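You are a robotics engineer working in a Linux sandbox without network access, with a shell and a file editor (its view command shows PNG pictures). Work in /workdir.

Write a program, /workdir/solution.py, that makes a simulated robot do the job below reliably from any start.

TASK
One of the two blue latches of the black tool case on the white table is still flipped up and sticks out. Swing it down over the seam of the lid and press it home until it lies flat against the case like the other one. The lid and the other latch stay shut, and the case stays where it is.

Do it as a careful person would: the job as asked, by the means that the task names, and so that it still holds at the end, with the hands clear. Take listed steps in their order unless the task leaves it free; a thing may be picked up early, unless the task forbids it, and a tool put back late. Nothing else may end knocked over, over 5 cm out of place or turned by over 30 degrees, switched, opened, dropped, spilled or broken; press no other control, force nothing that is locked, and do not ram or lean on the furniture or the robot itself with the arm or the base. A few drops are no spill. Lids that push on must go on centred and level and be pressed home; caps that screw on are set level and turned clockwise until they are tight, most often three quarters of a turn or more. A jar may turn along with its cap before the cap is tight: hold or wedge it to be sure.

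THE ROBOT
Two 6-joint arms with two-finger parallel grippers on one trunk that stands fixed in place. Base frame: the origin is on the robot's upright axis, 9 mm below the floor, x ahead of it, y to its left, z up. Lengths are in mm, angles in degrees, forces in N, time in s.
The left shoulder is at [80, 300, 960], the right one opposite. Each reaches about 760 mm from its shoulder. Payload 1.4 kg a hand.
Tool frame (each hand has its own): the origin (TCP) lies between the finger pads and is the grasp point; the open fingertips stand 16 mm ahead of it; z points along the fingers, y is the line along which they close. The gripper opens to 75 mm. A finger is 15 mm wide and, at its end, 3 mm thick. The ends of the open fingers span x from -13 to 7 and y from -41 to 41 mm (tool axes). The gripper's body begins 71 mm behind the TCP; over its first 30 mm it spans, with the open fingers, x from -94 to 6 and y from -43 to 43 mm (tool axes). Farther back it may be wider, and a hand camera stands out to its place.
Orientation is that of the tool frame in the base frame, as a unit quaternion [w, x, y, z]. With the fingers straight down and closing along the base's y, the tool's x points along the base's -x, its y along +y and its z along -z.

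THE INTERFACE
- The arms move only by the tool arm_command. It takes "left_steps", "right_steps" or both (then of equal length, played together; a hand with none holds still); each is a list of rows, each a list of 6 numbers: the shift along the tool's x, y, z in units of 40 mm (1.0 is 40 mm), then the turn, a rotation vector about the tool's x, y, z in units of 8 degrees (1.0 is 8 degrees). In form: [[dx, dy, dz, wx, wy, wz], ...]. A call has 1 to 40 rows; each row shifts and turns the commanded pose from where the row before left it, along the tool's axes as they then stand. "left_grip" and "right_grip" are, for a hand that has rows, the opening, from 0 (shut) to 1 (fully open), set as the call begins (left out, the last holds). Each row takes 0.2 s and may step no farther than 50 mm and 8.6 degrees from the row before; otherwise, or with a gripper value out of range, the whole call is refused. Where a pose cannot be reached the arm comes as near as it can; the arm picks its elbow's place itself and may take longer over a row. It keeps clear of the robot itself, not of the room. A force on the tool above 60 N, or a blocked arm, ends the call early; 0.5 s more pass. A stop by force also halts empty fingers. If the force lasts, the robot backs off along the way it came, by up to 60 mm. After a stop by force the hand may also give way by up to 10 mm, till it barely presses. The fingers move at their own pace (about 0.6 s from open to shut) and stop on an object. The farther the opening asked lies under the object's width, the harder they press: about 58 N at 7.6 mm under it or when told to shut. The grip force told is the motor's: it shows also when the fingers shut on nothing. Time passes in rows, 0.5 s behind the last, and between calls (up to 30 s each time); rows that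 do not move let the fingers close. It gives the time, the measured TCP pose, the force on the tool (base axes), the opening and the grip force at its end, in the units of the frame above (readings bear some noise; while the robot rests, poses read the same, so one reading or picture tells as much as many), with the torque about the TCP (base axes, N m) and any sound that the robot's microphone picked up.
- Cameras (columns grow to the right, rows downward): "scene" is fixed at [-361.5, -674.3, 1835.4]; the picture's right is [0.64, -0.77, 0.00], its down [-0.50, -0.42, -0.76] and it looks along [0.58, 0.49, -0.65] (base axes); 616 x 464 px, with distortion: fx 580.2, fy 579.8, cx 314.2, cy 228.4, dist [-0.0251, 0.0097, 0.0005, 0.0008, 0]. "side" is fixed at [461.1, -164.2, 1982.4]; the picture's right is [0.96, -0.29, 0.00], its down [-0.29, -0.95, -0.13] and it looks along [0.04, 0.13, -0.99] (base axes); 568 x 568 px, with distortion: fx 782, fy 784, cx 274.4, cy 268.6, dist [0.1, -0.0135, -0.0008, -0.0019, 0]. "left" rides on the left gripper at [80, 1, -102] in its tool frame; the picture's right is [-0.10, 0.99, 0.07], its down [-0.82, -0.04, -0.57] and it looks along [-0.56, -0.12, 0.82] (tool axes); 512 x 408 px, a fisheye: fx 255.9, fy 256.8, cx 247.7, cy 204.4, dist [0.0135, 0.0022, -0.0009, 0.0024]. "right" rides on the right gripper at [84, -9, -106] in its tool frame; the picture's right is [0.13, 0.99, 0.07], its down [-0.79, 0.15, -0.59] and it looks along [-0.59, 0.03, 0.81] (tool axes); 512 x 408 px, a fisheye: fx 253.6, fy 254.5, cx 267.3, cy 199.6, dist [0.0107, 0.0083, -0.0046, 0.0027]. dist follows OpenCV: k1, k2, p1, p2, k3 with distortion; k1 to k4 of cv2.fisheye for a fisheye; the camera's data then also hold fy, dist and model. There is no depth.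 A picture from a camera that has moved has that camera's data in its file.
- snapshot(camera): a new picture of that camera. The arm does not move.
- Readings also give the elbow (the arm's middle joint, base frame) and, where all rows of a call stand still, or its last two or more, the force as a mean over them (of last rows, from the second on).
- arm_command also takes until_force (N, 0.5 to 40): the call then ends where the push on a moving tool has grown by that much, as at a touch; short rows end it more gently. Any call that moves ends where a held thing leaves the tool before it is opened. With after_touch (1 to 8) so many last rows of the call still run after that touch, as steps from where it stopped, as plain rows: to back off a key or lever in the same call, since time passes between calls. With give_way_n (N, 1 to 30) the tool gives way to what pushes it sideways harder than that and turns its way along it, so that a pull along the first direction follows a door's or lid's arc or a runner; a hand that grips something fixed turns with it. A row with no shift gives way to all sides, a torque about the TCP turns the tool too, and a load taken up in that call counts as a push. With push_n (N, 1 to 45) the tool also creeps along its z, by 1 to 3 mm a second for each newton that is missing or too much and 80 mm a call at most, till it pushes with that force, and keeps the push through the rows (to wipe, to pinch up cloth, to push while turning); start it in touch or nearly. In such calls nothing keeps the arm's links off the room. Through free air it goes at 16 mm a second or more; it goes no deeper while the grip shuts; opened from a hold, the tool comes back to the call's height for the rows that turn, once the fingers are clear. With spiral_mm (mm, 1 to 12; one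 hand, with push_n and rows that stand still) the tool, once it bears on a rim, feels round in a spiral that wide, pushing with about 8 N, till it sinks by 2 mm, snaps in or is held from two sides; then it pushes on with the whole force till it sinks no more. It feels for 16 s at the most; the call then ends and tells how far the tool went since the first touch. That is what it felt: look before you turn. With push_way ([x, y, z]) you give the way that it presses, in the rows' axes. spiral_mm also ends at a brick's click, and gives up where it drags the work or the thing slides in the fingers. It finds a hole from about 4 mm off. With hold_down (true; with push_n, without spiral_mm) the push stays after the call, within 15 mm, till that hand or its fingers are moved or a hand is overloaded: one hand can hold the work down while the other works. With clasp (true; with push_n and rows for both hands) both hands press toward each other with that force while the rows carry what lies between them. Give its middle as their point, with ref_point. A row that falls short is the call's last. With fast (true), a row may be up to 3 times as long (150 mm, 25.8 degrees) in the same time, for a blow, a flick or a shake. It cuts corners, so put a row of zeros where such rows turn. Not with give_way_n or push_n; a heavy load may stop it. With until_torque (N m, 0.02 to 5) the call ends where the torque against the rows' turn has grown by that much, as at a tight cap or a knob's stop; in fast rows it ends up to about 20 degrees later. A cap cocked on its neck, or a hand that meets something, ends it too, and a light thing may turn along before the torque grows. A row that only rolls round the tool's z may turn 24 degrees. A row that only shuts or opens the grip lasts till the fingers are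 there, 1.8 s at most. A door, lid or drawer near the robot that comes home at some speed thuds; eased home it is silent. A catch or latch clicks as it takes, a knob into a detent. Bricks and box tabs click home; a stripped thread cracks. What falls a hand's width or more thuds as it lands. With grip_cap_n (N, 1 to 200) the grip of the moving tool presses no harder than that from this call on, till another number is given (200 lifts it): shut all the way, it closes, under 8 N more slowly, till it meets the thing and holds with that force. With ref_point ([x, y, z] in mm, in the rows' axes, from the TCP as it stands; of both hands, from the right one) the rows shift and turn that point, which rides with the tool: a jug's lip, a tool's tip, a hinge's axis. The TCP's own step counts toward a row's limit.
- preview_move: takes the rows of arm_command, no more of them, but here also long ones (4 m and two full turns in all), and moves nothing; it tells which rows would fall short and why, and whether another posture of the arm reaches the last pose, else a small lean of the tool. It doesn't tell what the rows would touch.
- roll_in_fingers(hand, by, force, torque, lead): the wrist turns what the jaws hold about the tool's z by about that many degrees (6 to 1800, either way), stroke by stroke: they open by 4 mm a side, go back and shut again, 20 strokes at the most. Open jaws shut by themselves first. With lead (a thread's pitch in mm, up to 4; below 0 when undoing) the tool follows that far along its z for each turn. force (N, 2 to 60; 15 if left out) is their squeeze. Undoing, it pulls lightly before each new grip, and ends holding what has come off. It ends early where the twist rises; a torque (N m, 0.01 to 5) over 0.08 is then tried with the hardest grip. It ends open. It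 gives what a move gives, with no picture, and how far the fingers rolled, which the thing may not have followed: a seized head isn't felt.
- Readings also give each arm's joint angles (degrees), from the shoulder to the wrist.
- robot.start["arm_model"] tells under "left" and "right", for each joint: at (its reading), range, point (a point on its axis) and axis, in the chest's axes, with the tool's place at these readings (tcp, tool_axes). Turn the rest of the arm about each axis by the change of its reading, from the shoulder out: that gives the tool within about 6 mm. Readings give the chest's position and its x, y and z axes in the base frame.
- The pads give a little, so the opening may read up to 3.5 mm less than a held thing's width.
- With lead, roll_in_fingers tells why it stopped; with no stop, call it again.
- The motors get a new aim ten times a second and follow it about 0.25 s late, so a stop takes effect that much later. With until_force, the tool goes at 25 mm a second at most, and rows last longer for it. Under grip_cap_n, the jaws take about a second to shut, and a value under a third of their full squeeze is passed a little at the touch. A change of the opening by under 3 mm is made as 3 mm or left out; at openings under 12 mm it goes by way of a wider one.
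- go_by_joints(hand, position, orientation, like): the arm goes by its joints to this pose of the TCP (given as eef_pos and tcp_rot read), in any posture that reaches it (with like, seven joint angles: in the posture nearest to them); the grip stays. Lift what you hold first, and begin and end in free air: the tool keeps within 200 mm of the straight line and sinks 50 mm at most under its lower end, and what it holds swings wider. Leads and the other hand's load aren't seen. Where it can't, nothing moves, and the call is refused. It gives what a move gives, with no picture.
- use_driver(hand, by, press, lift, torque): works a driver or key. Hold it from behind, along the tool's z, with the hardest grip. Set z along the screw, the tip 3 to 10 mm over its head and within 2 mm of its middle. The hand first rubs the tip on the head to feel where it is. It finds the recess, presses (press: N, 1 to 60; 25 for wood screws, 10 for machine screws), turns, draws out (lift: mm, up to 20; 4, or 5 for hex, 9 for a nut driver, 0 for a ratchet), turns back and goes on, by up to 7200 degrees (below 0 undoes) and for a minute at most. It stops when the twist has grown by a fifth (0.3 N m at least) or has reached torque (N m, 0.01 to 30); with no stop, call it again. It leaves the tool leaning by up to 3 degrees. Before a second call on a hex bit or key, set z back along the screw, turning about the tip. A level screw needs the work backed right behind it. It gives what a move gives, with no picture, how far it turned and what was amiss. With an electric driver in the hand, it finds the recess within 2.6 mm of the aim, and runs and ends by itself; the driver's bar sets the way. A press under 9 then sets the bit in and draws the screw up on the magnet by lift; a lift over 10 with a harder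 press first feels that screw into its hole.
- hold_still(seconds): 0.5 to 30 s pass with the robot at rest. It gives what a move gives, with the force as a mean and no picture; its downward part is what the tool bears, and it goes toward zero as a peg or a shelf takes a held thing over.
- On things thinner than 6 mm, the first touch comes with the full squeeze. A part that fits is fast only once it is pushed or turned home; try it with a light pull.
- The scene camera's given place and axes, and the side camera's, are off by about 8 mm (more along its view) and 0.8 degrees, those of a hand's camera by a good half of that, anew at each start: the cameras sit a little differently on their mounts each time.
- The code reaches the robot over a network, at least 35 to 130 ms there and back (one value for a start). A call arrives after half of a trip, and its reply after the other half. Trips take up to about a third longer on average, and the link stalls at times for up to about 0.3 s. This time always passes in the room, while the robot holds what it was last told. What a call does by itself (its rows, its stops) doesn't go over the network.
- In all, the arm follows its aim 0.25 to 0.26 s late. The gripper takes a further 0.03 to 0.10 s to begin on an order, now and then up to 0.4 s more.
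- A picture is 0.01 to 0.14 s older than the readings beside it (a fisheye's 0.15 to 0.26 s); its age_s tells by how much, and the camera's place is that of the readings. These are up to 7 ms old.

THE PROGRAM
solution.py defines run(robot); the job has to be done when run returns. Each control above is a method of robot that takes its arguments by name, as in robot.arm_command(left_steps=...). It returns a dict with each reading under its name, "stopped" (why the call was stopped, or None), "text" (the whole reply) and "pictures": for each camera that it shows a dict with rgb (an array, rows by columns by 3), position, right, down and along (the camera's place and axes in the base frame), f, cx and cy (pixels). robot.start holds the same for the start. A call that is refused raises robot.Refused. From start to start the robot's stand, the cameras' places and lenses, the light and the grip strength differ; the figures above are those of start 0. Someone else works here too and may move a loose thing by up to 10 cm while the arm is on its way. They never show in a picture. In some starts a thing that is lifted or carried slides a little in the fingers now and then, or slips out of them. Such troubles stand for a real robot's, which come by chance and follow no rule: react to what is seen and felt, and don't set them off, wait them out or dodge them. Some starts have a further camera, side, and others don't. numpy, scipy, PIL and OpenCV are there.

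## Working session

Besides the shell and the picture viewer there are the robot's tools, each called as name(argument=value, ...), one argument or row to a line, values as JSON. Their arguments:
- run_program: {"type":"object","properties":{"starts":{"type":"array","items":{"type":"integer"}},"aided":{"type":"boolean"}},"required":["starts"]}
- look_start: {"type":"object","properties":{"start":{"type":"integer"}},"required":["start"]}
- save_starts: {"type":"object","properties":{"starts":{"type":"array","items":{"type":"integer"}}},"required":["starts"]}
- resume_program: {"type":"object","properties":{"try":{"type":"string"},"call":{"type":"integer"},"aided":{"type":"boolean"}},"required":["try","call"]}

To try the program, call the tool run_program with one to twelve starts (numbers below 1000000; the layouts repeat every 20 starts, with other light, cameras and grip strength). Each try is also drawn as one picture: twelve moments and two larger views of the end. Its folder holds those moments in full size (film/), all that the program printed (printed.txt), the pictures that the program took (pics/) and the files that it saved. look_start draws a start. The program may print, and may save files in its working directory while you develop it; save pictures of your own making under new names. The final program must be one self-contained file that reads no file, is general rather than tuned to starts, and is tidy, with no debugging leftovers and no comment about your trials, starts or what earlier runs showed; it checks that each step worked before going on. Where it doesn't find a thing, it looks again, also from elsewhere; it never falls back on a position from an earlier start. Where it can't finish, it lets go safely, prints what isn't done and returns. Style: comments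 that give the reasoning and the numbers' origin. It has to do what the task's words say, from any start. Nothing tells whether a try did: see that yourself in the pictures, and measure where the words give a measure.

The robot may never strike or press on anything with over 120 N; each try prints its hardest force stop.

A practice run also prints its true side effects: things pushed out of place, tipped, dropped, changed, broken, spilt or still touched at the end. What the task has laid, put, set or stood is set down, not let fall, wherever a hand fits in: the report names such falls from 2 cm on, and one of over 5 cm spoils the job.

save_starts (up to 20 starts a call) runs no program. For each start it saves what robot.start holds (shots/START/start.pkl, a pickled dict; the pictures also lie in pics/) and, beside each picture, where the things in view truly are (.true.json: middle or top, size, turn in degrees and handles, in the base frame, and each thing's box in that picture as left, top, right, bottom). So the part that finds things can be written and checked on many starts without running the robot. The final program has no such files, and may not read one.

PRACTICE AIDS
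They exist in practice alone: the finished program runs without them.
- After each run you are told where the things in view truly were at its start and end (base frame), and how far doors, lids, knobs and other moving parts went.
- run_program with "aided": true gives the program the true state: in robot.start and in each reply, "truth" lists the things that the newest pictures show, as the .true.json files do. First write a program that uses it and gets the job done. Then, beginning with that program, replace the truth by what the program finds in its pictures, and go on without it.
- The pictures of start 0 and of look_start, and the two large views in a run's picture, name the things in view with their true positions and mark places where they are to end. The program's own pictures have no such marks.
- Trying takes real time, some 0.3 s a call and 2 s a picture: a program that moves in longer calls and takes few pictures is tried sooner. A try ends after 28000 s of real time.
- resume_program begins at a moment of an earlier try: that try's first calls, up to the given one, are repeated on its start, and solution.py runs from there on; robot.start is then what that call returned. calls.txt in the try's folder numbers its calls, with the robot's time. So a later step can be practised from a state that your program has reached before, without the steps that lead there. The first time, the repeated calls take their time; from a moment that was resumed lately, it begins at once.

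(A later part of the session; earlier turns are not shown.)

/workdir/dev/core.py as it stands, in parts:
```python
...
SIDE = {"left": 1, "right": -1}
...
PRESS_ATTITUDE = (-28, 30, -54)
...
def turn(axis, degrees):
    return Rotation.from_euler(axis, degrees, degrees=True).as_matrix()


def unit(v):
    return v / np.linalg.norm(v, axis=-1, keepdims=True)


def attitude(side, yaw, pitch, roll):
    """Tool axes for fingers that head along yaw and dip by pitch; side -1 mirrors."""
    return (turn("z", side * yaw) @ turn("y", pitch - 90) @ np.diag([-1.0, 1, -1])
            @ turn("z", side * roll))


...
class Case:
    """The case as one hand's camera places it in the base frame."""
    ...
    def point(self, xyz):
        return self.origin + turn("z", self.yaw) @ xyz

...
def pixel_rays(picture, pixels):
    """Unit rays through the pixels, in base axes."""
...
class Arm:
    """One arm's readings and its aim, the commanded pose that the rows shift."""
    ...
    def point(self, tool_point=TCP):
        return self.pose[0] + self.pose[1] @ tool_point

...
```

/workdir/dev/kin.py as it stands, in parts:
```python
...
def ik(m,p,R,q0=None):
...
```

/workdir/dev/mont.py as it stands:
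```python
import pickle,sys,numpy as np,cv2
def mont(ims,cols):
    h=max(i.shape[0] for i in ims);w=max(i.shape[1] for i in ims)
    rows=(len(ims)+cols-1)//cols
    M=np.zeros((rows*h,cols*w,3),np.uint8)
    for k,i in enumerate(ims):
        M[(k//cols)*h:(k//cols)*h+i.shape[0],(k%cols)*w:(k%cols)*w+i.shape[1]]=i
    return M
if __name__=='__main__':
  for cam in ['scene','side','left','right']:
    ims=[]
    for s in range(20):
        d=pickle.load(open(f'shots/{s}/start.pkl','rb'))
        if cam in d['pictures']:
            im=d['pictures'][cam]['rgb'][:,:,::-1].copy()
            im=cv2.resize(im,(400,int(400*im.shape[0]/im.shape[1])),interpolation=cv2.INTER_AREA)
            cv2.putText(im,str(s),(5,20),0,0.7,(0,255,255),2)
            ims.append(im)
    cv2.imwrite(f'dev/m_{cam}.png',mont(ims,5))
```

View /workdir/dev/z.png

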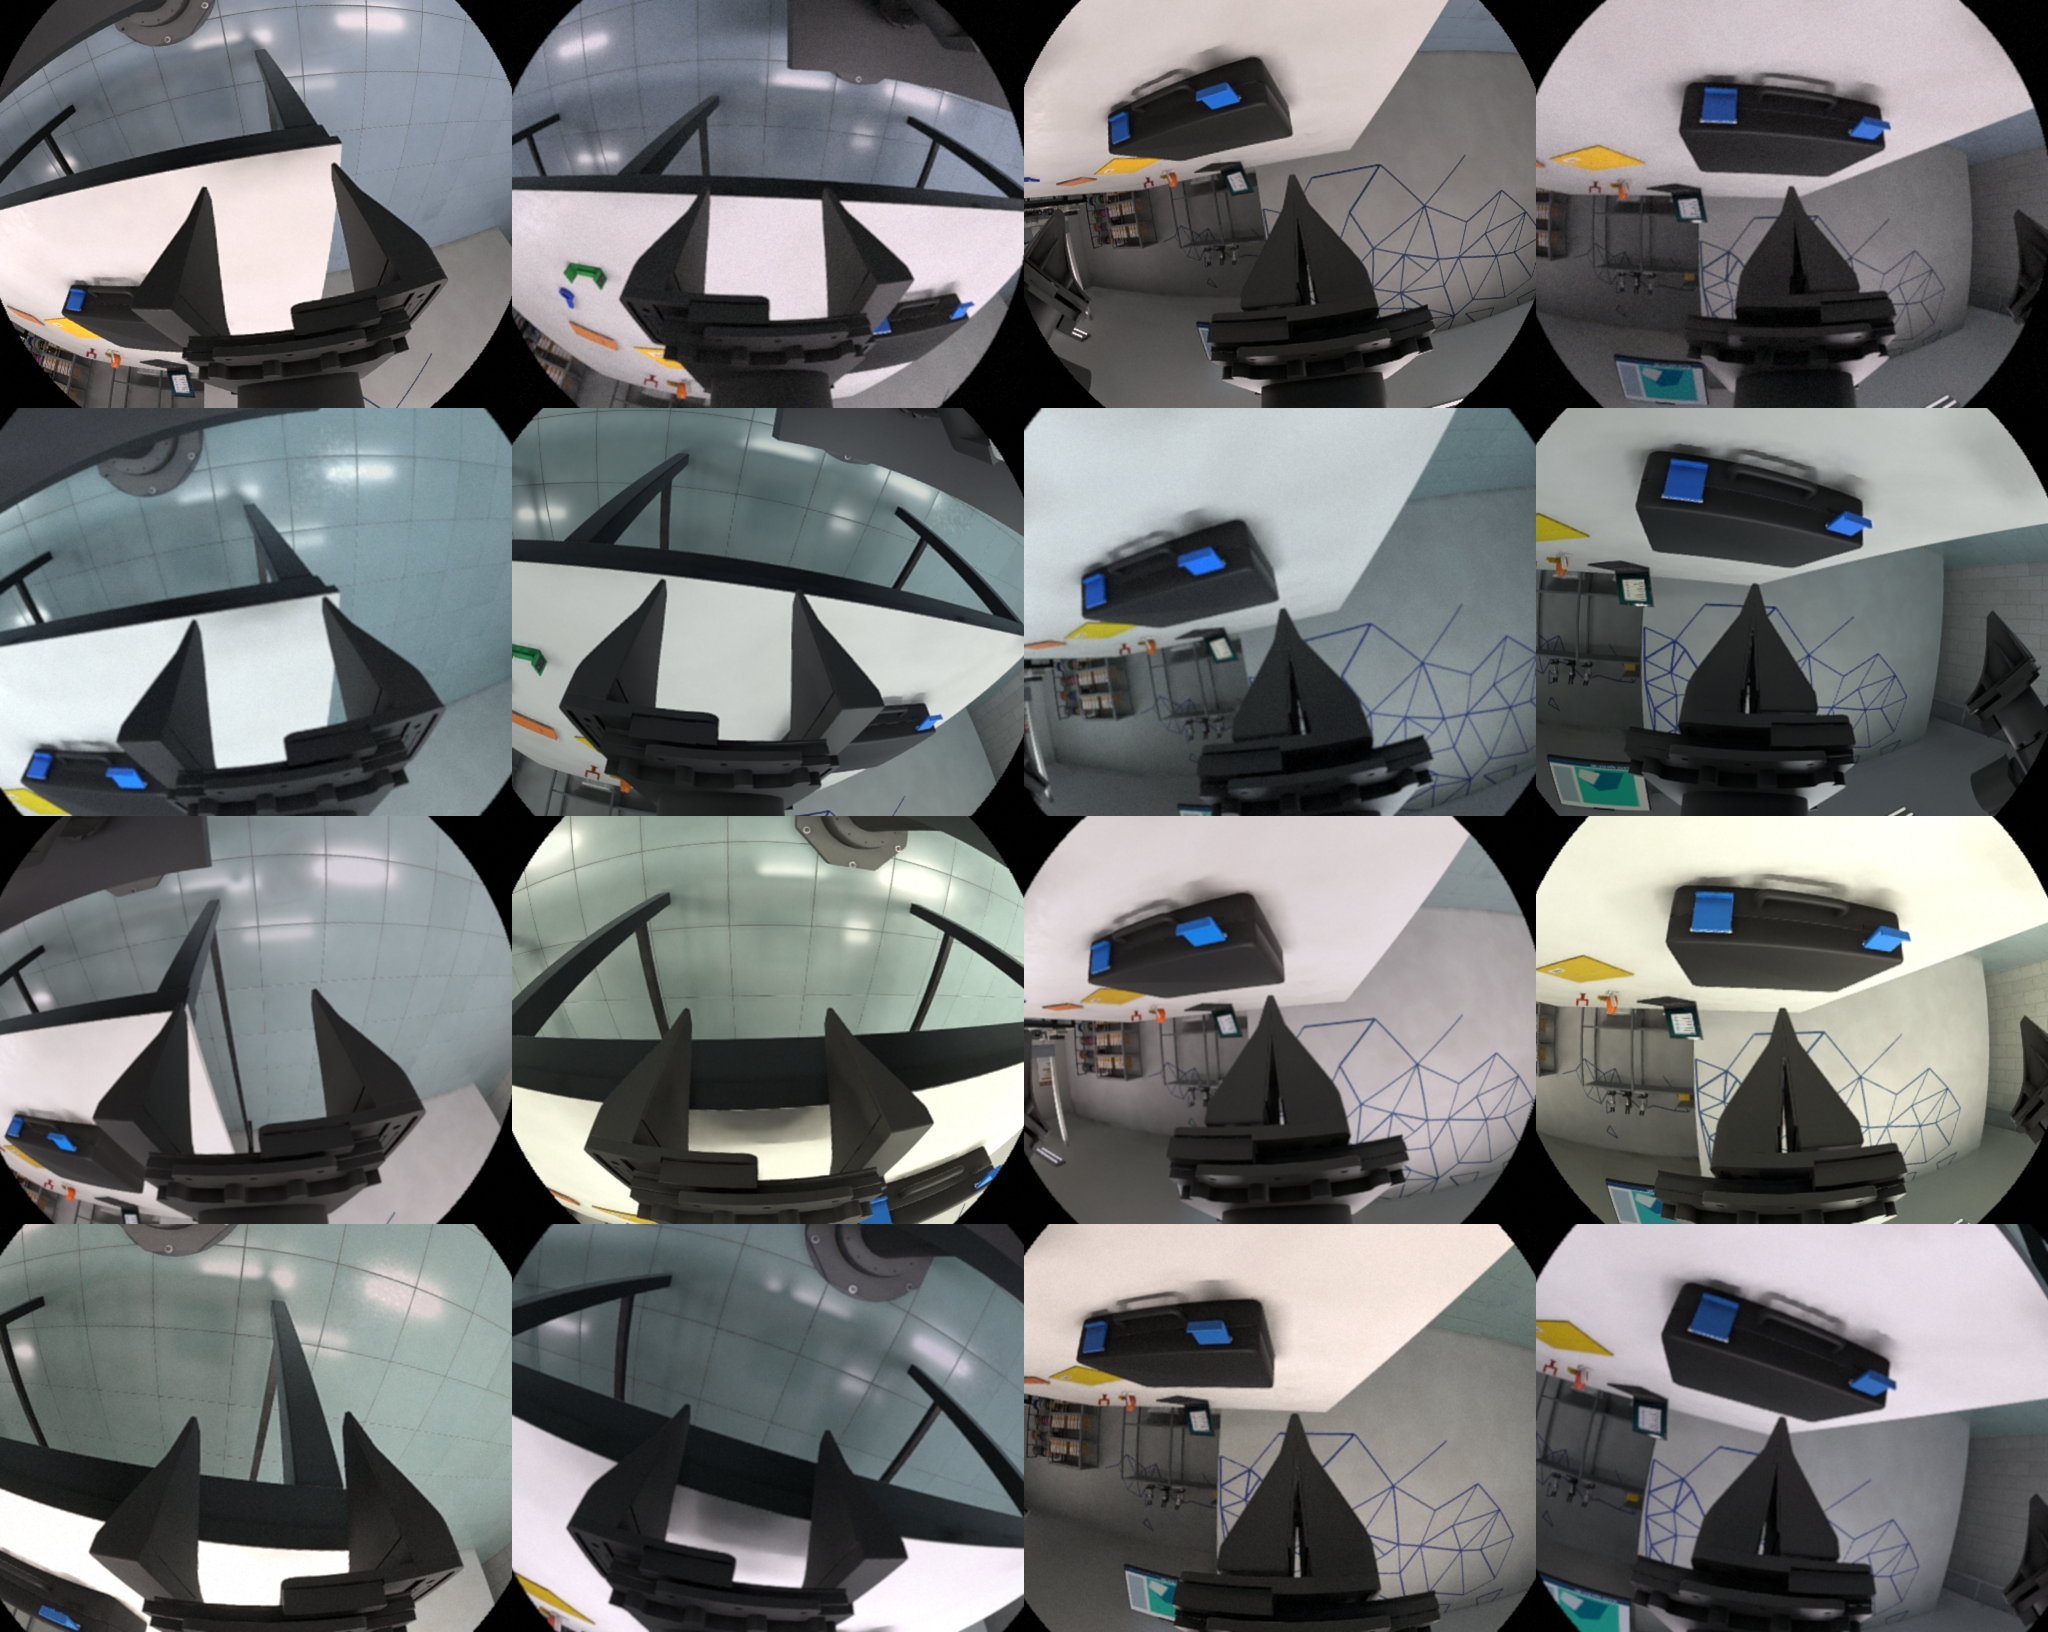

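```bash
cd /workdir && cat > dev/t3.py <<'E'
import sys,pickle,glob,numpy as np,cv2
sys.path.insert(0,'dev')
from core import *
from mont import mont
np.set_printoptions(precision=1,suppress=True,linewidth=200)
END=np.array([3.,2.,14.])
def mount(picture,arm,dbg=None):
    position,axes=arm.pose
    grey=cv2.GaussianBlur(picture['rgb'].mean(axis=2),(0,0),0.7)
    pix=np.indices(grey.shape)[::-1].reshape(2,-1).T
    rays=pixel_rays(picture,pix)@axes
    eye=(picture['position']-position)@axes
    A=[];b=[];info=[]
    for side in (1,-1):
        end=np.array([END[0],side*(arm.width/2+END[1]),END[2]])
        near=rays@unit(end-eye)>np.cos(np.radians(7))
        shade=grey.ravel()[near]
        lo,hi=np.percentile(shade,[2,70])
        m=shade<(lo+hi)/2
        dark=rays[near][m]
        reach=np.degrees(np.arctan2(dark[:,0],dark[:,2]))
        e=reach>reach.max()-1.5
        ray=unit(dark[e].mean(axis=0))
        P=np.eye(3)-np.outer(ray,ray);A.append(P);b.append(P@(end-eye))
        info+= [np.degrees(np.ptp(dark[e][:,1])),hi/lo]
        if dbg is not None:
            p=pix[near][m][e];dbg[p[:,1],p[:,0]]=(0,0,255)
    x,res=np.linalg.lstsq(np.vstack(A),np.hstack(b),rcond=None)[:2]
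    return x,np.sqrt(res[0]),np.array(info),unit(END*[1,0,1]-eye)
if __name__=='__main__':
  out=[]
  for s in range(60):
    st=pickle.load(open('shots/%d/start.pkl'%s,'rb'))
    for n in SIDE:
        x,res,info,v=mount(st['pictures'][n],Arm(n,st))
        ok=res<1.5 and info[0]<2.3 and info[2]<2.3 and min(info[0],info[2])>0.7
        print(s,n,x,'%.2f'%res,info,'along %.1f'%(x@v),'OK' if ok else '')
        if ok: out.append(np.r_[x,x@v,x@np.cross([0,1,0],v),res,info,SIDE[n]])
  out=np.array(out);print(len(out),out.mean(0),out.std(0))
  for s in(1,-1): print(out[out[:,-1]==s].mean(0))
E
python3 dev/t3.py
```

```text
0 left [-6.1  2.1 -4. ] 4.08 [ 1.7  5.  11.4  6.1] along 0.0 
0 right [ -2.9   3.6 -15.9] 8.20 [9.9 6.4 7.8 8.9] along -11.4 
1 left [-13.1   3.    7.7] 10.23 [1.9 4.5 2.  3.5] along 13.4 
1 right [-2.5  3.8  2.7] 0.52 [2.1 3.5 7.2 3.3] along 3.8 
2 left [ 11.3  -5.9 -24.4] 11.55 [1.8 4.3 1.6 4.5] along -26.0 
2 right [-9.6  0.4  6.4] 0.25 [2.  4.3 2.1 3.1] along 10.7 OK
3 left [-6.9  0.8 -3.2] 13.03 [1.7 7.2 6.6 9.5] along 1.1 
3 right [-8.  -4.9 -9.7] 9.71 [2.8 7.4 1.6 6.7] along -4.1 
4 left [-13.9  -0.1  -8.9] 1.43 [8.  7.2 4.7 7.4] along 0.4 
4 right [-10.8   0.3  -5.8] 5.33 [12.2  5.7  7.8  6.7] along 1.3 
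5 left [-12.7  -1.6   4.2] 9.99 [ 2.   4.9  7.6 10.4] along 10.7 
5 right [-1.  -2.3  1.4] 0.13 [1.9 3.8 1.9 3. ] along 1.6 OK
6 left [ -9.4   3.  -15.7] 0.68 [4.2 5.8 7.4 9.7] along -8.0 
6 right [-11.7   0.4  -7.9] 2.23 [10.2  6.8  8.   7.2] along -0.1 
7 left [-11.2  -0.2  -3.3] 5.82 [2.2 5.4 7.4 5.1] along 3.1 
7 right [ 0.6  3.2 -1.6] 0.01 [2.2 5.6 2.  3.8] along -1.4 OK
8 left [-9.3  0.7 -4.6] 7.98 [ 2.1  4.4  7.6 10.4] along 1.3 
8 right [-15.7   7.   17.1] 5.76 [1.8 3.7 1.1 3.6] along 23.1 
9 left [  7.1  10.1 -22. ] 7.31 [1.4 7.1 2.1 5.1] along -22.8 
9 right [-2.8 -2.5  1.8] 0.08 [2.  5.3 1.8 6.4] along 3.0 OK
10 left [ -8.    4.5 -20.9] 1.99 [2.3 5.7 3.8 7.8] along -13.1 
10 right [-10.4   0.4  -6.6] 4.11 [11.6  7.2  7.9  7.8] along 0.1 
11 left [-15.4   4.    5.3] 7.17 [7.8 1.4 2.  4.8] along 13.2 
11 right [-9.5  5.6 12.1] 2.20 [2.1 4.5 6.9 3.6] along 15.5 
12 left [  2.2   6.9 -12.8] 11.09 [2.2 5.1 2.2 4. ] along -11.9 
12 right [-3.6  2.5  3.7] 0.07 [2.3 4.7 1.8 3.2] along 5.2 OK
13 left [-3.6 -1.8  4.4] 0.17 [1.9 7.1 2.1 9.3] along 5.8 OK
13 right [-13.3   0.1  -7.2] 0.27 [ 8.5 11.   7.8  7.7] along 1.1 
14 left [ -1.8   8.6 -12.9] 7.10 [2.3 6.6 2.  6.3] along -9.9 
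14 right [ 3.3 -0.   0.3] 0.51 [1.9 8.4 1.8 4.8] along -1.6 OK
15 left [-5.8 -3.5 -1.2] 15.58 [6.7 1.9 1.7 4.6] along 2.4 
15 right [ 6.  -4.1  0.8] 0.35 [2.  4.1 1.9 3.8] along -3.0 OK
16 left [ 0.9  3.9 -7.9] 0.24 [7.5 7.8 1.9 4.3] along -7.1 
16 right [ 4.1 -0.2  1.2] 0.25 [2.1 7.6 1.9 4.3] along -1.2 OK
17 left [ 12.2   7.1 -24. ] 12.13 [0.6 1.5 2.1 8.9] along -27.1 
17 right [-12.    9.3  21.8] 3.64 [1.9 4.8 0.2 5. ] along 25.4 
18 left [-9.8 -0.7  1.4] 12.88 [4.  5.8 2.  7.9] along 6.7 
18 right [ -8.1   1.5 -10. ] 5.20 [11.8  5.6  8.1  8.1] along -4.1 
19 left [-9.9  2.3 -3.4] 9.55 [1.6 6.5 2.2 8.5] along 2.9 
19 right [-12.3   1.4  -2.2] 4.93 [12.1  6.4  1.7  4.5] along 4.7 
20 left [-4.9  2.6  3.6] 8.26 [ 1.7  4.7 12.   5.8] along 5.5 
20 right [ -2.7   4.5 -17.4] 7.93 [9.3 5.8 7.7 8.8] along -12.9 
21 left [-8.4  1.  -4.9] 9.35 [2.1 6.5 2.1 4.6] along 0.5 
21 right [ 0.3 -0.3  0.4] 0.45 [2.3 4.7 1.9 3.9] along 0.1 
22 left [ 17.   -5.3 -31.4] 8.94 [1.8 4.8 1.3 4.8] along -34.9 
22 right [ 4.5  0.8 -6.9] 0.45 [2.3 4.1 8.  2.6] along -8.2 
23 left [-8.9 -2.9  0.5] 12.90 [1.9 7.3 5.  7.7] along 5.5 
23 right [-10.   -1.9   1.1] 13.82 [2.9 6.1 1.6 6.1] along 6.5 
24 left [-13.9  -0.3 -11.2] 0.95 [5.7 7.1 3.  8.9] along -1.0 
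24 right [-11.    1.3  -2.2] 6.08 [12.2  6.4  1.4  4.3] along 4.0 
25 left [-11.6  -1.1   0.1] 7.56 [ 1.9  4.5  7.5 11.2] along 6.4 
25 right [-6.5  5.4  4.2] 0.11 [2.2 3.9 2.2 2.7] along 7.3 OK
26 left [ -6.3   4.4 -20.7] 1.19 [ 3.4  4.5  7.8 11. ] along -13.5 
26 right [-9.8  1.1 -8.1] 4.68 [11.7  5.6  7.7  9.2] along -1.7 
27 left [-11.6   1.8  -0.4] 7.93 [1.9 4.4 5.3 5.3] along 6.0 
27 right [-2.5  4.4  6.3] 0.06 [2.2 3.5 2.2 3.1] along 6.9 OK
28 left [-7.   1.8 -3.7] 11.55 [ 1.8  4.8  7.7 11.3] along 0.8 
28 right [-17.1   7.2  17.5] 4.95 [1.9 4.3 1.3 3.7] along 24.3 
29 left [  7.3   9.  -16.3] 11.27 [1.3 5.6 2.1 3.9] along -17.6 
29 right [-1.8  2.4  1.5] 0.21 [2.1 4.4 1.7 3.9] along 2.4 OK
30 left [ -9.2   3.7 -16.3] 1.24 [ 4.5  7.3  7.7 13. ] along -8.5 
30 right [-11.6   0.3  -6.4] 2.33 [10.3  8.9  8.1  7.4] along 0.8 
31 left [ -1.    4.6 -16.3] 6.90 [0.8 1.5 2.2 4.9] along -13.2 
31 right [-17.1   5.9  22.2] 4.42 [1.9 5.  0.7 4.3] along 28.1 
32 left [ -2.    1.7 -16.9] 7.90 [3.6 2.5 1.9 4. ] along -12.7 
32 right [  1.2   0.  -10.9] 0.25 [2.  4.9 2.  3. ] along -9.8 OK
33 left [ 0.9 -3.3  1.6] 0.00 [2.  6.8 2.  8. ] along 1.1 OK
33 right [-13.3  -0.   -7.3] 0.03 [8.4 9.9 8.3 7.3] along 1.1 
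34 left [  4.2   7.9 -19.7] 8.54 [2.1 7.5 2.2 5.9] along -19.0 
34 right [ 8.9  0.3 -4.5] 0.21 [1.9 7.4 1.7 5. ] along -8.7 OK
35 left [-13.2   4.5   6.4] 9.17 [4.1 1.8 2.3 3.4] along 12.3 
35 right [-14.9   6.   21.7] 1.60 [2.  4.3 8.  3.3] along 26.5 
36 left [0.5 4.8 3.1] 0.32 [2.  7.7 2.  4.6] along 2.2 OK
36 right [-4.8 -0.9  0.8] 0.33 [ 2.2 10.5  1.8  6.1] along 3.3 OK
37 left [ 17.    8.7 -30.5] 8.43 [0.4 1.7 1.7 8.3] along -34.9 
37 right [-17.4   7.5  19.8] 2.15 [2.3 4.8 0.6 3.7] along 26.4 
38 left [-1.6  1.7 -0.5] 0.15 [1.9 6.9 2.  8.6] along 0.4 OK
38 right [ -8.7   1.1 -10.7] 4.21 [11.5  4.8  8.   9. ] along -4.1 
39 left [ -8.7   3.8 -16.5] 1.50 [4.7 5.  7.7 9.3] along -9.5 
39 right [-12.5   1.7  -1.7] 5.74 [12.4  7.8  2.   5.9] along 5.5 
40 left [-5.   2.6  1.4] 7.39 [ 1.7  4.6 11.6  6.4] along 3.7 
40 right [ -3.4   3.5 -16.4] 7.42 [10.5  5.6  7.7  8.3] along -11.6 
41 left [-12.    2.7   2.2] 9.80 [2.  5.1 2.1 3.7] along 8.7 
41 right [ 5.8 -3.2  1.4] 0.07 [2.2 4.  1.8 3.3] along -2.3 OK
42 left [  7.9  -8.8 -20.3] 8.22 [1.9 4.4 1.6 4.3] along -21.0 
42 right [ 7.3  0.2 -2.5] 0.41 [2.2 3.8 1.8 2.8] along -6.1 OK
43 left [-5.8 -0.6 -5.9] 13.59 [1.8 6.  4.1 7.1] along -1.4 
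43 right [-15.5   2.    4.7] 8.94 [3.3 5.7 1.6 5.4] along 12.7 
44 left [-13.5   0.7  -8.5] 0.52 [ 6.9  8.2  7.5 11.1] along 0.3 
44 right [-9.8  1.  -3.1] 7.52 [12.8  5.1  1.6  3.6] along 2.6 
45 left [-7.1  1.9 -1.8] 13.26 [1.9 4.8 7.6 9. ] along 2.5 
45 right [-10.6   7.   13. ] 1.85 [2.  4.5 6.2 3.9] along 16.9 
46 left [ -9.6   3.4 -14.8] 0.04 [ 4.1  6.7  8.5 12.7] along -7.3 
46 right [-11.3   0.6  -8.6] 2.63 [10.4  8.1  8.1  9.1] along -0.7 
47 left [-10.1   0.1   3.4] 13.00 [2.  4.9 7.  4.9] along 8.4 
47 right [-5.6  2.6  4.2] 0.96 [2.1 3.5 8.2 4. ] along 6.5 
48 left [-9.1  0.6 -1.3] 10.87 [ 1.8  4.6  7.8 10.7] along 3.9 
48 right [-13.2   8.4  20. ] 3.11 [2.  4.1 0.7 3.8] along 24.2 
49 left [ 13.   12.6 -21.1] 7.02 [0.9 5.9 1.9 4.2] along -25.3 
49 right [ 1.5  2.8 -2.9] 0.00 [1.8 4.4 1.7 4.7] along -3.2 OK
50 left [ -3.9   5.4 -22.6] 3.07 [ 3.5  5.3  7.8 12.5] along -17.0 
50 right [-14.3   0.3  -7. ] 0.64 [ 7.4 13.   8.3  9. ] along 2.3 
51 left [ -4.2   1.9 -11.4] 8.83 [5.2 2.  2.  4.3] along -7.1 
51 right [-2.4 -0.7  2.1] 0.17 [2.3 4.  1.9 3.4] along 3.0 OK
52 left [-5.1  5.1 -1.4] 13.37 [2.9 5.2 2.  4.1] along 1.4 
52 right [ 4.8 -3.  -5.2] 0.50 [2.2 5.1 1.8 3.4] along -7.1 OK
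53 left [-2.1  1.6 -2.9] 0.60 [1.8 6.2 2.1 7.5] along -1.4 OK
53 right [-13.8  -0.   -7.7] 0.16 [ 7.8 10.2  8.1  8.2] along 1.6 
54 left [  4.    7.4 -23. ] 5.86 [2.  9.7 2.2 6.6] along -21.3 
54 right [ 5.2 -0.6 -5.5] 0.08 [1.7 8.3 1.5 4.6] along -7.5 OK
55 left [-2.2  4.6 -6.2] 12.72 [0.8 1.7 2.1 4.1] along -4.0 
55 right [3.  5.2 0.1] 0.22 [2.  4.8 5.8 3.8] along -1.4 
56 left [  9.2  11.7 -19.9] 9.15 [1.  7.6 2.  5.3] along -22.4 
56 right [-0.6  0.2 -2.3] 0.73 [2.  8.9 1.8 6.4] along -1.5 OK
57 left [  4.8  11.5 -12.8] 9.25 [0.5 1.5 1.9 5.4] along -13.8 
57 right [-17.5   4.4  19.7] 7.82 [2.1 4.6 1.4 3.6] along 26.0 
58 left [-2.7 -1.9 -0.5] 0.24 [1.8 5.7 2.  7.1] along 1.2 OK
58 right [-9.9  1.  -8.6] 3.79 [11.3  6.9  7.8  9.6] along -1.5 
59 left [ -6.9   4.5 -19. ] 1.87 [3.9 5.4 7.1 8.7] along -12.8 
59 right [-12.8   1.7  -3.4] 2.77 [11.2  8.7  8.4  7.4] along 4.6 
27 [ 0.2  0.2  0.1 -0.   0.2  0.2  2.   5.8  1.9  4.8 -0.6] [4.3 2.5 3.8 5.  3.  0.2 0.2 1.9 0.2 1.9 0.8]
[-1.4  0.2  0.9  1.5 -0.7  0.2  1.9  6.8  2.   7.5  1. ]
[ 0.6  0.2 -0.2 -0.5  0.4  0.2  2.1  5.6  1.9  4.  -1. ]
```

```bash
cd /workdir && python3 - <<'E'
import sys,pickle,cv2,numpy as np
sys.path.insert(0,'dev')
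from core import *
from mont import mont
np.set_printoptions(precision=2,suppress=True)
R=attitude(1,*PRESS_ATTITUDE);print(R)
for a in(-7.5,7.5):
  for b in(-3,3): print(a,b,R@[a,b,0])
ims=[]
for s in (32,25,26,21):
  L,st,S=pickle.load(open('runs/013_start%d/log.pkl'%s,'rb'))
  ims+=[r['pictures'][c]['rgb'][:,:,::-1].copy() for tag,c,r,l in S if tag.startswith('insp')][1:]
cv2.imwrite('dev/z.png',mont(ims,3))
E
```

```text
[[-0.64 -0.08  0.76]
 [-0.58  0.71 -0.41]
 [-0.51 -0.7  -0.5 ]]
-7.5 -3 [5.04 2.2  5.92]
-7.5 3 [4.55 6.45 1.72]
7.5 -3 [-4.55 -6.45 -1.72]
7.5 3 [-5.04 -2.2  -5.92]
```

View /workdir/dev/z.png

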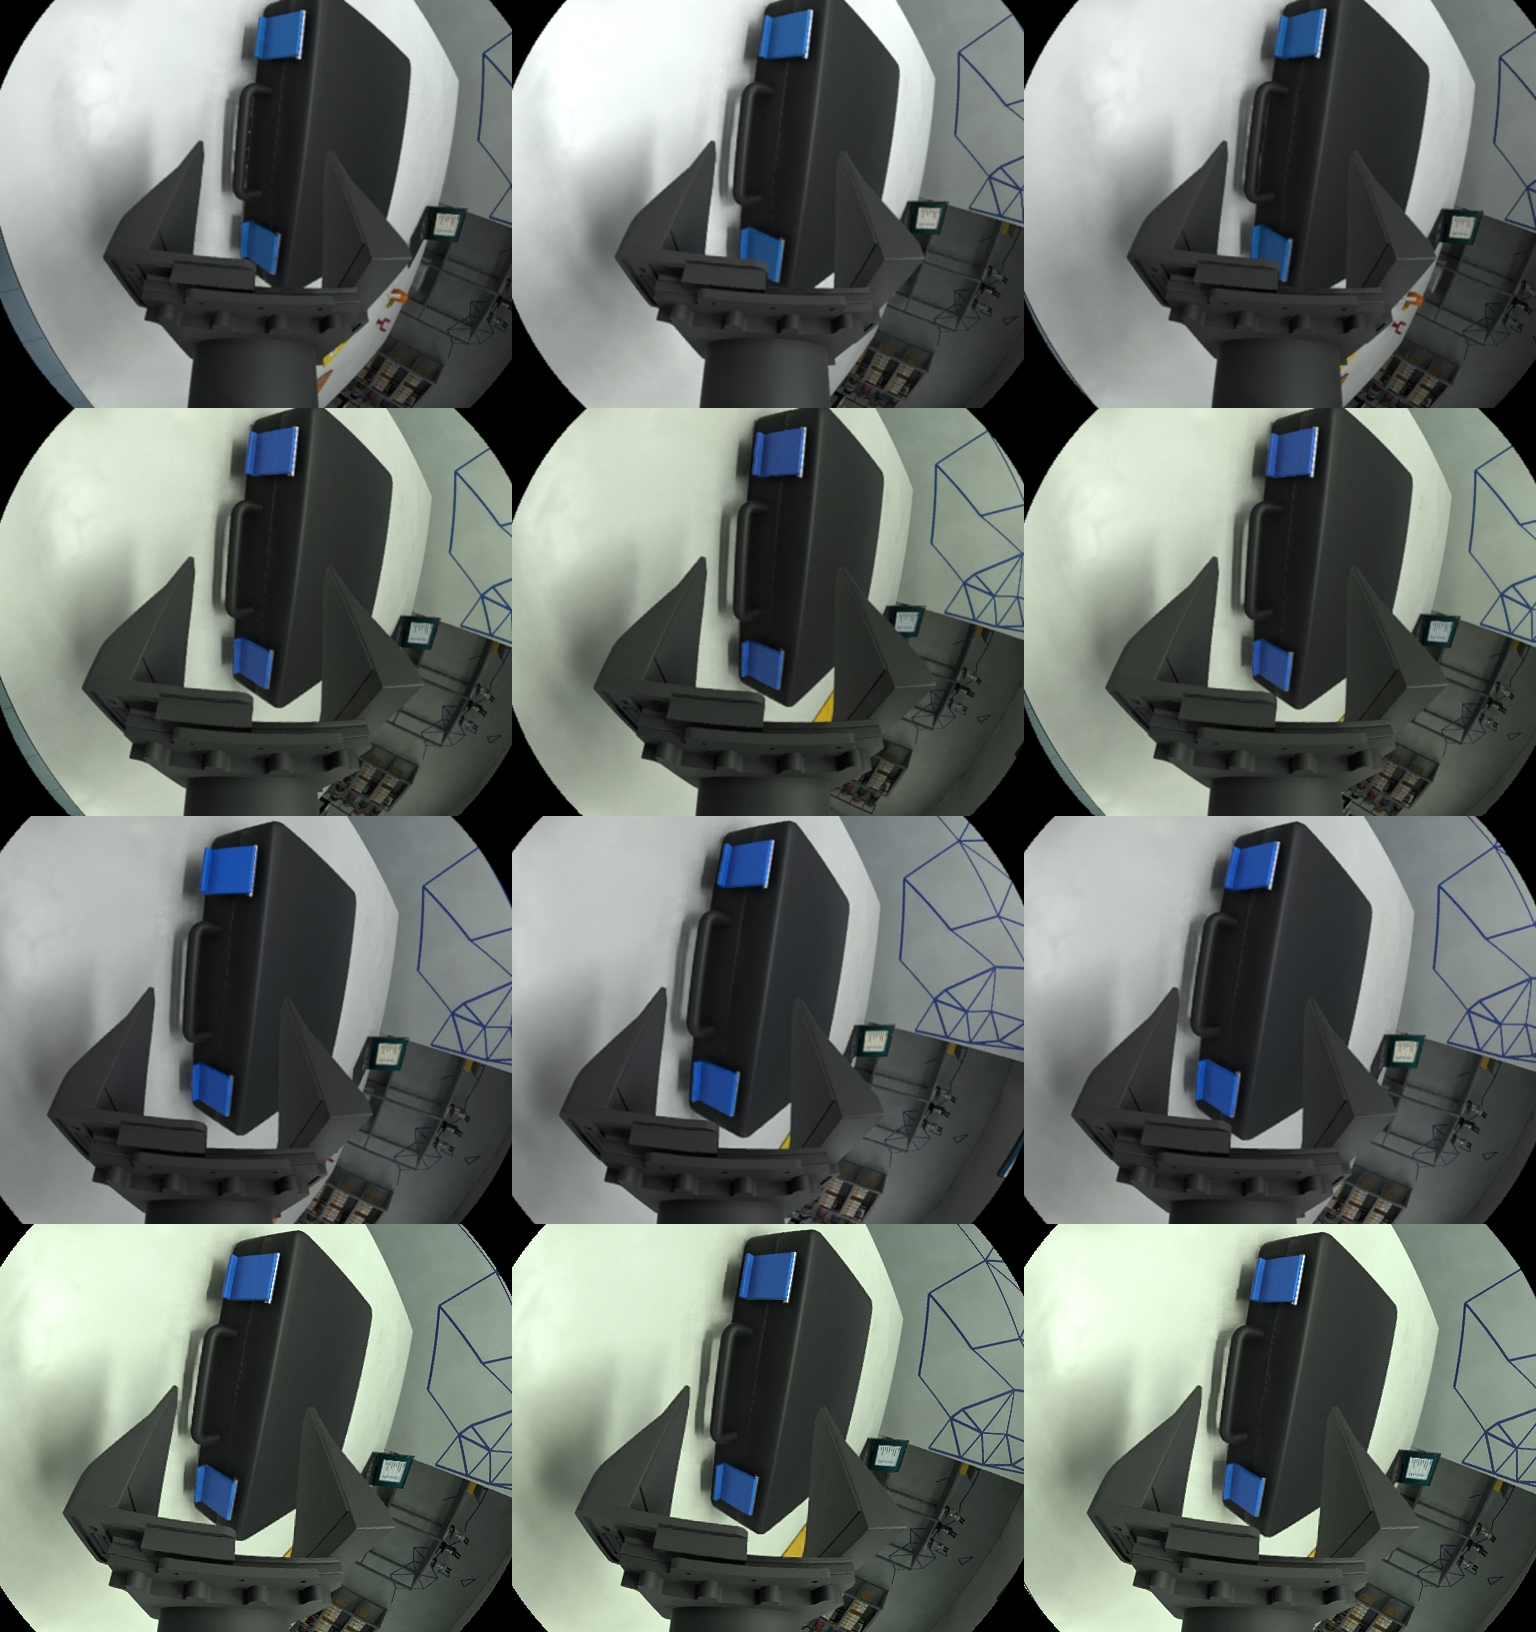

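```bash
cd /workdir && cat dev/kin.py | head -60; python3 - <<'E'
import sys,pickle,json,numpy as np
sys.path.insert(0,'dev')
from core import *
np.set_printoptions(precision=0,suppress=True,linewidth=200)
st=pickle.load(open('shots/0/start.pkl','rb'))
m=st['arm_model']['left'];P=np.array(m['point']);print(P,m['tcp'],m['range'])
t=json.load(open('shots/0/pics/000_scene.true.json'));print(str(t)[:1500])
E
```

```text
import pickle,numpy as np
from scipy.spatial.transform import Rotation as Rot
from scipy.optimize import least_squares
def fk(m,q,pts=False):
    R=np.eye(3);t=np.zeros(3);P=[]
    for a,p,ax,qq in zip(m['at'],m['point'],m['axis'],q):
        p=np.array(p);P.append(R@p+t+[0,0,960])
        r=Rot.from_rotvec(np.radians(qq-a)*np.array(ax)).as_matrix()
        t=t+R@(p-r@p);R=R@r
    out=(R@np.array(m['tcp'])+t+[0,0,960],R@np.array(m['tool_axes']).T)
    return out+(P,) if pts else out
def ik(m,p,R,q0=None):
    idx=[0,1,3,4,5,6]
    lo=np.array(m['range'])[idx,0];hi=np.array(m['range'])[idx,1]
    def full(x):
        q=np.zeros(7);q[idx]=x;return q
    def f(x):
        pp,RR=fk(m,full(x))
        return np.r_[pp-p,200*Rot.from_matrix(RR@R.T).as_rotvec()]
    x0=np.clip(np.array(q0 if q0 is not None else [0,30,0,60,20,90,0])[idx],lo+.1,hi-.1)
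    r=least_squares(f,x0,bounds=(lo,hi))
    return full(r.x),np.linalg.norm(r.fun)
def att(yaw,pitch,roll):
    # pitch below horizontal
    R0=np.diag([-1.,1,-1])
    return Rot.from_euler('z',yaw,degrees=True).as_matrix()@Rot.from_euler('y',-(90-pitch),degrees=True).as_matrix()@R0@Rot.from_euler('z',roll,degrees=True).as_matrix()
if __name__=='__main__':
    np.set_printoptions(precision=0,suppress=True,linewidth=200)
    d=pickle.load(open('shots/0/start.pkl','rb'))
    m=d['arm_model']['left']
    for P in [(660,0,940),(590,130,940)]:
      for pitch in [20,30,40,50]:
        for yaw in [0,-15,-27]:
            for roll in [0,90,-90]:
                R=att(yaw,pitch,roll)
                p=np.array(P)-16*R[:,2]
                q,e=ik(m,p,R)
                print(P,pitch,yaw,roll,q,round(e,1),'cam',p+R@[80,0,-102]-P)
[[ 60. 300. -41.]
 [ 80. 300.   0.]
 [ 80. 300.   0.]
 [102. 300. 263.]
 [349. 300. 314.]
 [389. 301. 240.]
 [349. 300. 204.]] [305.2, 300.5, 73.2] [[-148.0, 173.0], [-88.0, 118.0], [0.0, 0.0], [2.0, 175.0], [-88.0, 88.0], [2.0, 178.0], [-118.0, 118.0]]
{'time_s': 0.0, 'things': [{'name': 'tool case left latch', 'centre': [608.0, -82.0, 982.0], 'handles': [[590.0, -80.0, 983.0]], 'moves': 'turns', 'axis': [0.11, 0.99, 0.0], 'pivot': [635.0, -85.0, 984.0], 'now': 80.0, 'shut_open': [0.0, 80.0], 'box': [365, 187, 395, 208]}, {'name': 'tool case right latch', 'centre': [604.0, -323.0, 957.0], 'handles': [[600.0, -323.0, 940.0]], 'moves': 'turns', 'axis': [0.11, 0.99, 0.0], 'pivot': [607.0, -323.0, 984.0], 'now': -0.0, 'shut_open': [0.0, 80.0]}]}
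```

```bash
cd /workdir && python3 - <<'E'
import sys,pickle,json,numpy as np
sys.path.insert(0,'dev')
from core import *
from kin import ik
np.set_printoptions(precision=0,suppress=True,linewidth=200)
for place,ang in [((-250,190,40),(-25,70,0)),((-200,140,40),(-15,70,0))]:
  print(place)
  for s in range(20):
    st=pickle.load(open('shots/%d/start.pkl'%s,'rb'))
    t=json.load(open('shots/%d/pics/000_scene.true.json'%s))['things']
    t=[x for x in t if 'left latch' in x['name']]
    if not t: continue
    t=t[0]
    yaw=np.degrees(np.arctan2(-t['axis'][0],t['axis'][1]))
    c=Case(np.array(t['pivot'])-turn('z',yaw)@[0,120,0]+[15,0,15],yaw,'left',80)
    o=[]
    for n,side in SIDE.items():
        p=c.point(np.multiply(place,[1,side,1]))
        q,e=ik(st['arm_model'][n],p,turn('z',yaw)@attitude(side,*ang));o+=[p,q,round(e,1)]
    print(s,*o)
E
```

```text
(-250, 190, 40)
0 [ 409.   12. 1039.] [40. 40.  0. 37. 84. 93.  8.] 0.0 [ 367. -365. 1039.] [-14.   3.   0.  88.  72.  79. -31.] 0.0
1 [ 395.  159. 1035.] [23. 12.  0. 78. 70. 91.  2.] 0.0 [ 421. -220. 1035.] [ 12.  14.   0.  75.  71.  84. -16.] 0.0
2 [ 387.  136. 1038.] [27. 13.  0. 76. 71. 92.  4.] 0.0 [ 406. -243. 1038.] [  8.  10.   0.  80.  71.  83. -18.] 0.0
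3 [ 367.    8. 1021.] [44. 27.  0. 61. 72. 94. 12.] 0.0 [ 325. -369. 1021.] [-17.  -6.   0. 101.  69.  79. -34.] 0.0
4 [ 393.  102. 1023.] [31. 18.  0. 74. 68. 91.  2.] 0.0 [ 370. -277. 1023.] [  3.   1.   0.  94.  66.  84. -17.] 0.0
5 [ 383.  104. 1023.] [32. 15.  0. 77. 68. 94. 11.] 0.0 [ 417. -274. 1023.] [  3.  12.   0.  82.  69.  81. -26.] 0.0
6 [ 394.  111. 1029.] [30. 17.  0. 74. 69. 90.  1.] 0.0 [ 371. -268. 1029.] [  5.   1.   0.  92.  68.  84. -16.] 0.0
7 [ 362.  100. 1031.] [34. 12.  0. 79. 69. 94. 10.] 0.0 [ 373. -279. 1031.] [  3.   2.   0.  91.  69.  82. -23.] 0.0
8 [ 373.  171. 1025.] [23.  6.  0. 87. 66. 91.  3.] 0.0 [ 411. -208. 1025.] [ 14.  12.   0.  80.  68.  84. -16.] 0.0
9 [ 419.   97. 1021.] [29. 24.  0. 66. 70. 90. -1.] 0.0 [ 381. -281. 1021.] [  3.   3.   0.  92.  66.  84. -16.] 0.0
10 [ 381.   81. 1026.] [34. 18.  0. 73. 69. 92.  5.] 0.0 [ 355. -298. 1026.] [ -1.  -3.   0.  96.  68.  83. -20.] 0.0
11 [ 406.  129. 1034.] [26. 18.  0. 71. 71. 91.  2.] 0.0 [ 410. -250. 1034.] [  7.  11.   0.  80.  70.  84. -17.] 0.0
12 [ 420.   93. 1026.] [30. 25.  0. 63. 72. 90.  1.] 0.0 [ 394. -286. 1026.] [  2.   6.   0.  88.  68.  83. -18.] 0.0
13 [ 359.  126. 1033.] [30.  8.  0. 83. 68. 91.  4.] 0.0 [ 352. -254. 1033.] [  8.  -2.   0.  95.  68.  85. -15.] 0.0
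14 [ 383.   68. 1020.] [36. 20.  0. 72. 69. 93.  8.] 0.0 [ 368. -312. 1020.] [ -3.   0.   0.  95.  67.  81. -25.] 0.0
15 [ 394.  126. 1024.] [28. 15.  0. 77. 68. 91.  4.] 0.0 [ 401. -254. 1024.] [  7.   8.   0.  86.  67.  84. -18.] 0.0
16 [ 397.   74. 1021.] [34. 22.  0. 68. 69. 92.  4.] 0.0 [ 367. -305. 1021.] [ -2.  -0.   0.  95.  66.  82. -21.] 0.0
17 [ 375.  112. 1023.] [31. 13.  0. 80. 67. 92.  5.] 0.0 [ 368. -268. 1023.] [  5.   0.   0.  94.  66.  84. -18.] 0.0
18 [ 372.   86. 1033.] [35. 16.  0. 74. 70. 93.  7.] 0.0 [ 357. -294. 1033.] [  0.  -2.   0.  94.  69.  82. -21.] 0.0
19 [ 376.   78. 1030.] [35. 18.  0. 72. 70. 92.  7.] 0.0 [ 353. -301. 1030.] [ -1.  -3.   0.  96.  69.  82. -22.] 0.0
(-200, 140, 40)
0 [ 453.  -43. 1039.] [42. 54.  0. 14. 86. 97. 19.] 31.3 [ 423. -321. 1039.] [ -4.  13.   0.  76.  71.  86. -12.] 0.0
1 [ 448.  113. 1035.] [26. 31.  0. 52. 78. 95. 14.] 0.0 [ 468. -166. 1035.] [18. 30.  0. 54. 76. 90. -1.] 0.0
2 [ 439.   89. 1038.] [30. 33.  0. 49. 80. 96. 17.] 0.0 [ 453. -191. 1038.] [15. 24.  0. 62. 74. 89. -2.] 0.0
3 [ 411.  -47. 1021.] [45. 52.  0. 19. 88. 98. 23.] 10.3 [ 381. -325. 1021.] [ -5.   3.   0.  92.  66.  85. -13.] 0.0
4 [ 440.   49. 1023.] [34. 38.  0. 43. 79. 95. 15.] 0.0 [ 423. -231. 1023.] [11. 13.  0. 80. 67. 90. -1.] 0.0
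5 [ 437.   59. 1023.] [33. 36.  0. 47. 79. 98. 22.] 0.0 [ 462. -220. 1023.] [11. 23.  0. 66. 71. 87. -9.] 0.0
6 [ 441.   58. 1029.] [33. 37.  0. 43. 80. 95. 14.] 0.0 [ 424. -222. 1029.] [12. 14.  0. 77. 69. 90.  1.] 0.0
7 [ 413.   52. 1031.] [36. 31.  0. 52. 78. 98. 21.] 0.0 [ 422. -228. 1031.] [11. 14.  0. 77. 69. 88. -5.] 0.0
8 [ 428.  126. 1025.] [26. 23.  0. 66. 72. 96. 16.] 0.0 [ 456. -153. 1025.] [20. 27.  0. 61. 72. 90. -0.] 0.0
9 [ 464.   42. 1021.] [33. 50.  0. 22. 88. 94. 11.] 1.3 [ 436. -237. 1021.] [10. 16.  0. 77. 67. 90.  0.] 0.0
10 [ 428.   28. 1026.] [37. 40.  0. 40. 82. 96. 17.] 0.0 [ 408. -251. 1026.] [ 8.  9.  0. 84. 67. 89. -3.] 0.0
11 [ 457.   80. 1034.] [30. 39.  0. 38. 83. 95. 14.] 0.0 [ 460. -200. 1034.] [14. 25.  0. 62. 74. 89. -1.] 0.0
12 [ 467.   40. 1026.] [33. 50.  0. 21. 88. 95. 13.] 5.3 [ 447. -239. 1026.] [ 9. 19.  0. 72. 69. 89. -2.] 0.0
13 [ 408.   75. 1033.] [33. 26.  0. 60. 75. 96. 16.] 0.0 [ 403. -205. 1033.] [16. 11.  0. 81. 69. 91.  2.] 0.0
14 [ 431.   16. 1020.] [38. 44.  0. 34. 83. 97. 20.] 0.0 [ 420. -264. 1020.] [ 5. 11.  0. 83. 66. 88. -7.] 0.0
15 [ 445.   77. 1024.] [31. 34.  0. 49. 77. 96. 16.] 0.0 [ 450. -203. 1024.] [14. 21.  0. 69. 70. 89. -2.] 0.0
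16 [ 443.   20. 1021.] [37. 48.  0. 25. 87. 96. 16.] 0.0 [ 421. -259. 1021.] [ 6. 12.  0. 82. 66. 89. -4.] 0.0
17 [ 424.   61. 1023.] [34. 31.  0. 54. 75. 96. 17.] 0.0 [ 419. -219. 1023.] [13. 13.  0. 80. 67. 90. -1.] 0.0
18 [ 420.   34. 1033.] [37. 37.  0. 43. 82. 97. 19.] 0.0 [ 409. -246. 1033.] [ 9. 10.  0. 81. 69. 89. -4.] 0.0
19 [ 423.   25. 1030.] [38. 40.  0. 39. 83. 97. 18.] 0.0 [ 406. -255. 1030.] [ 7.  9.  0. 83. 68. 89. -4.] 0.0
```

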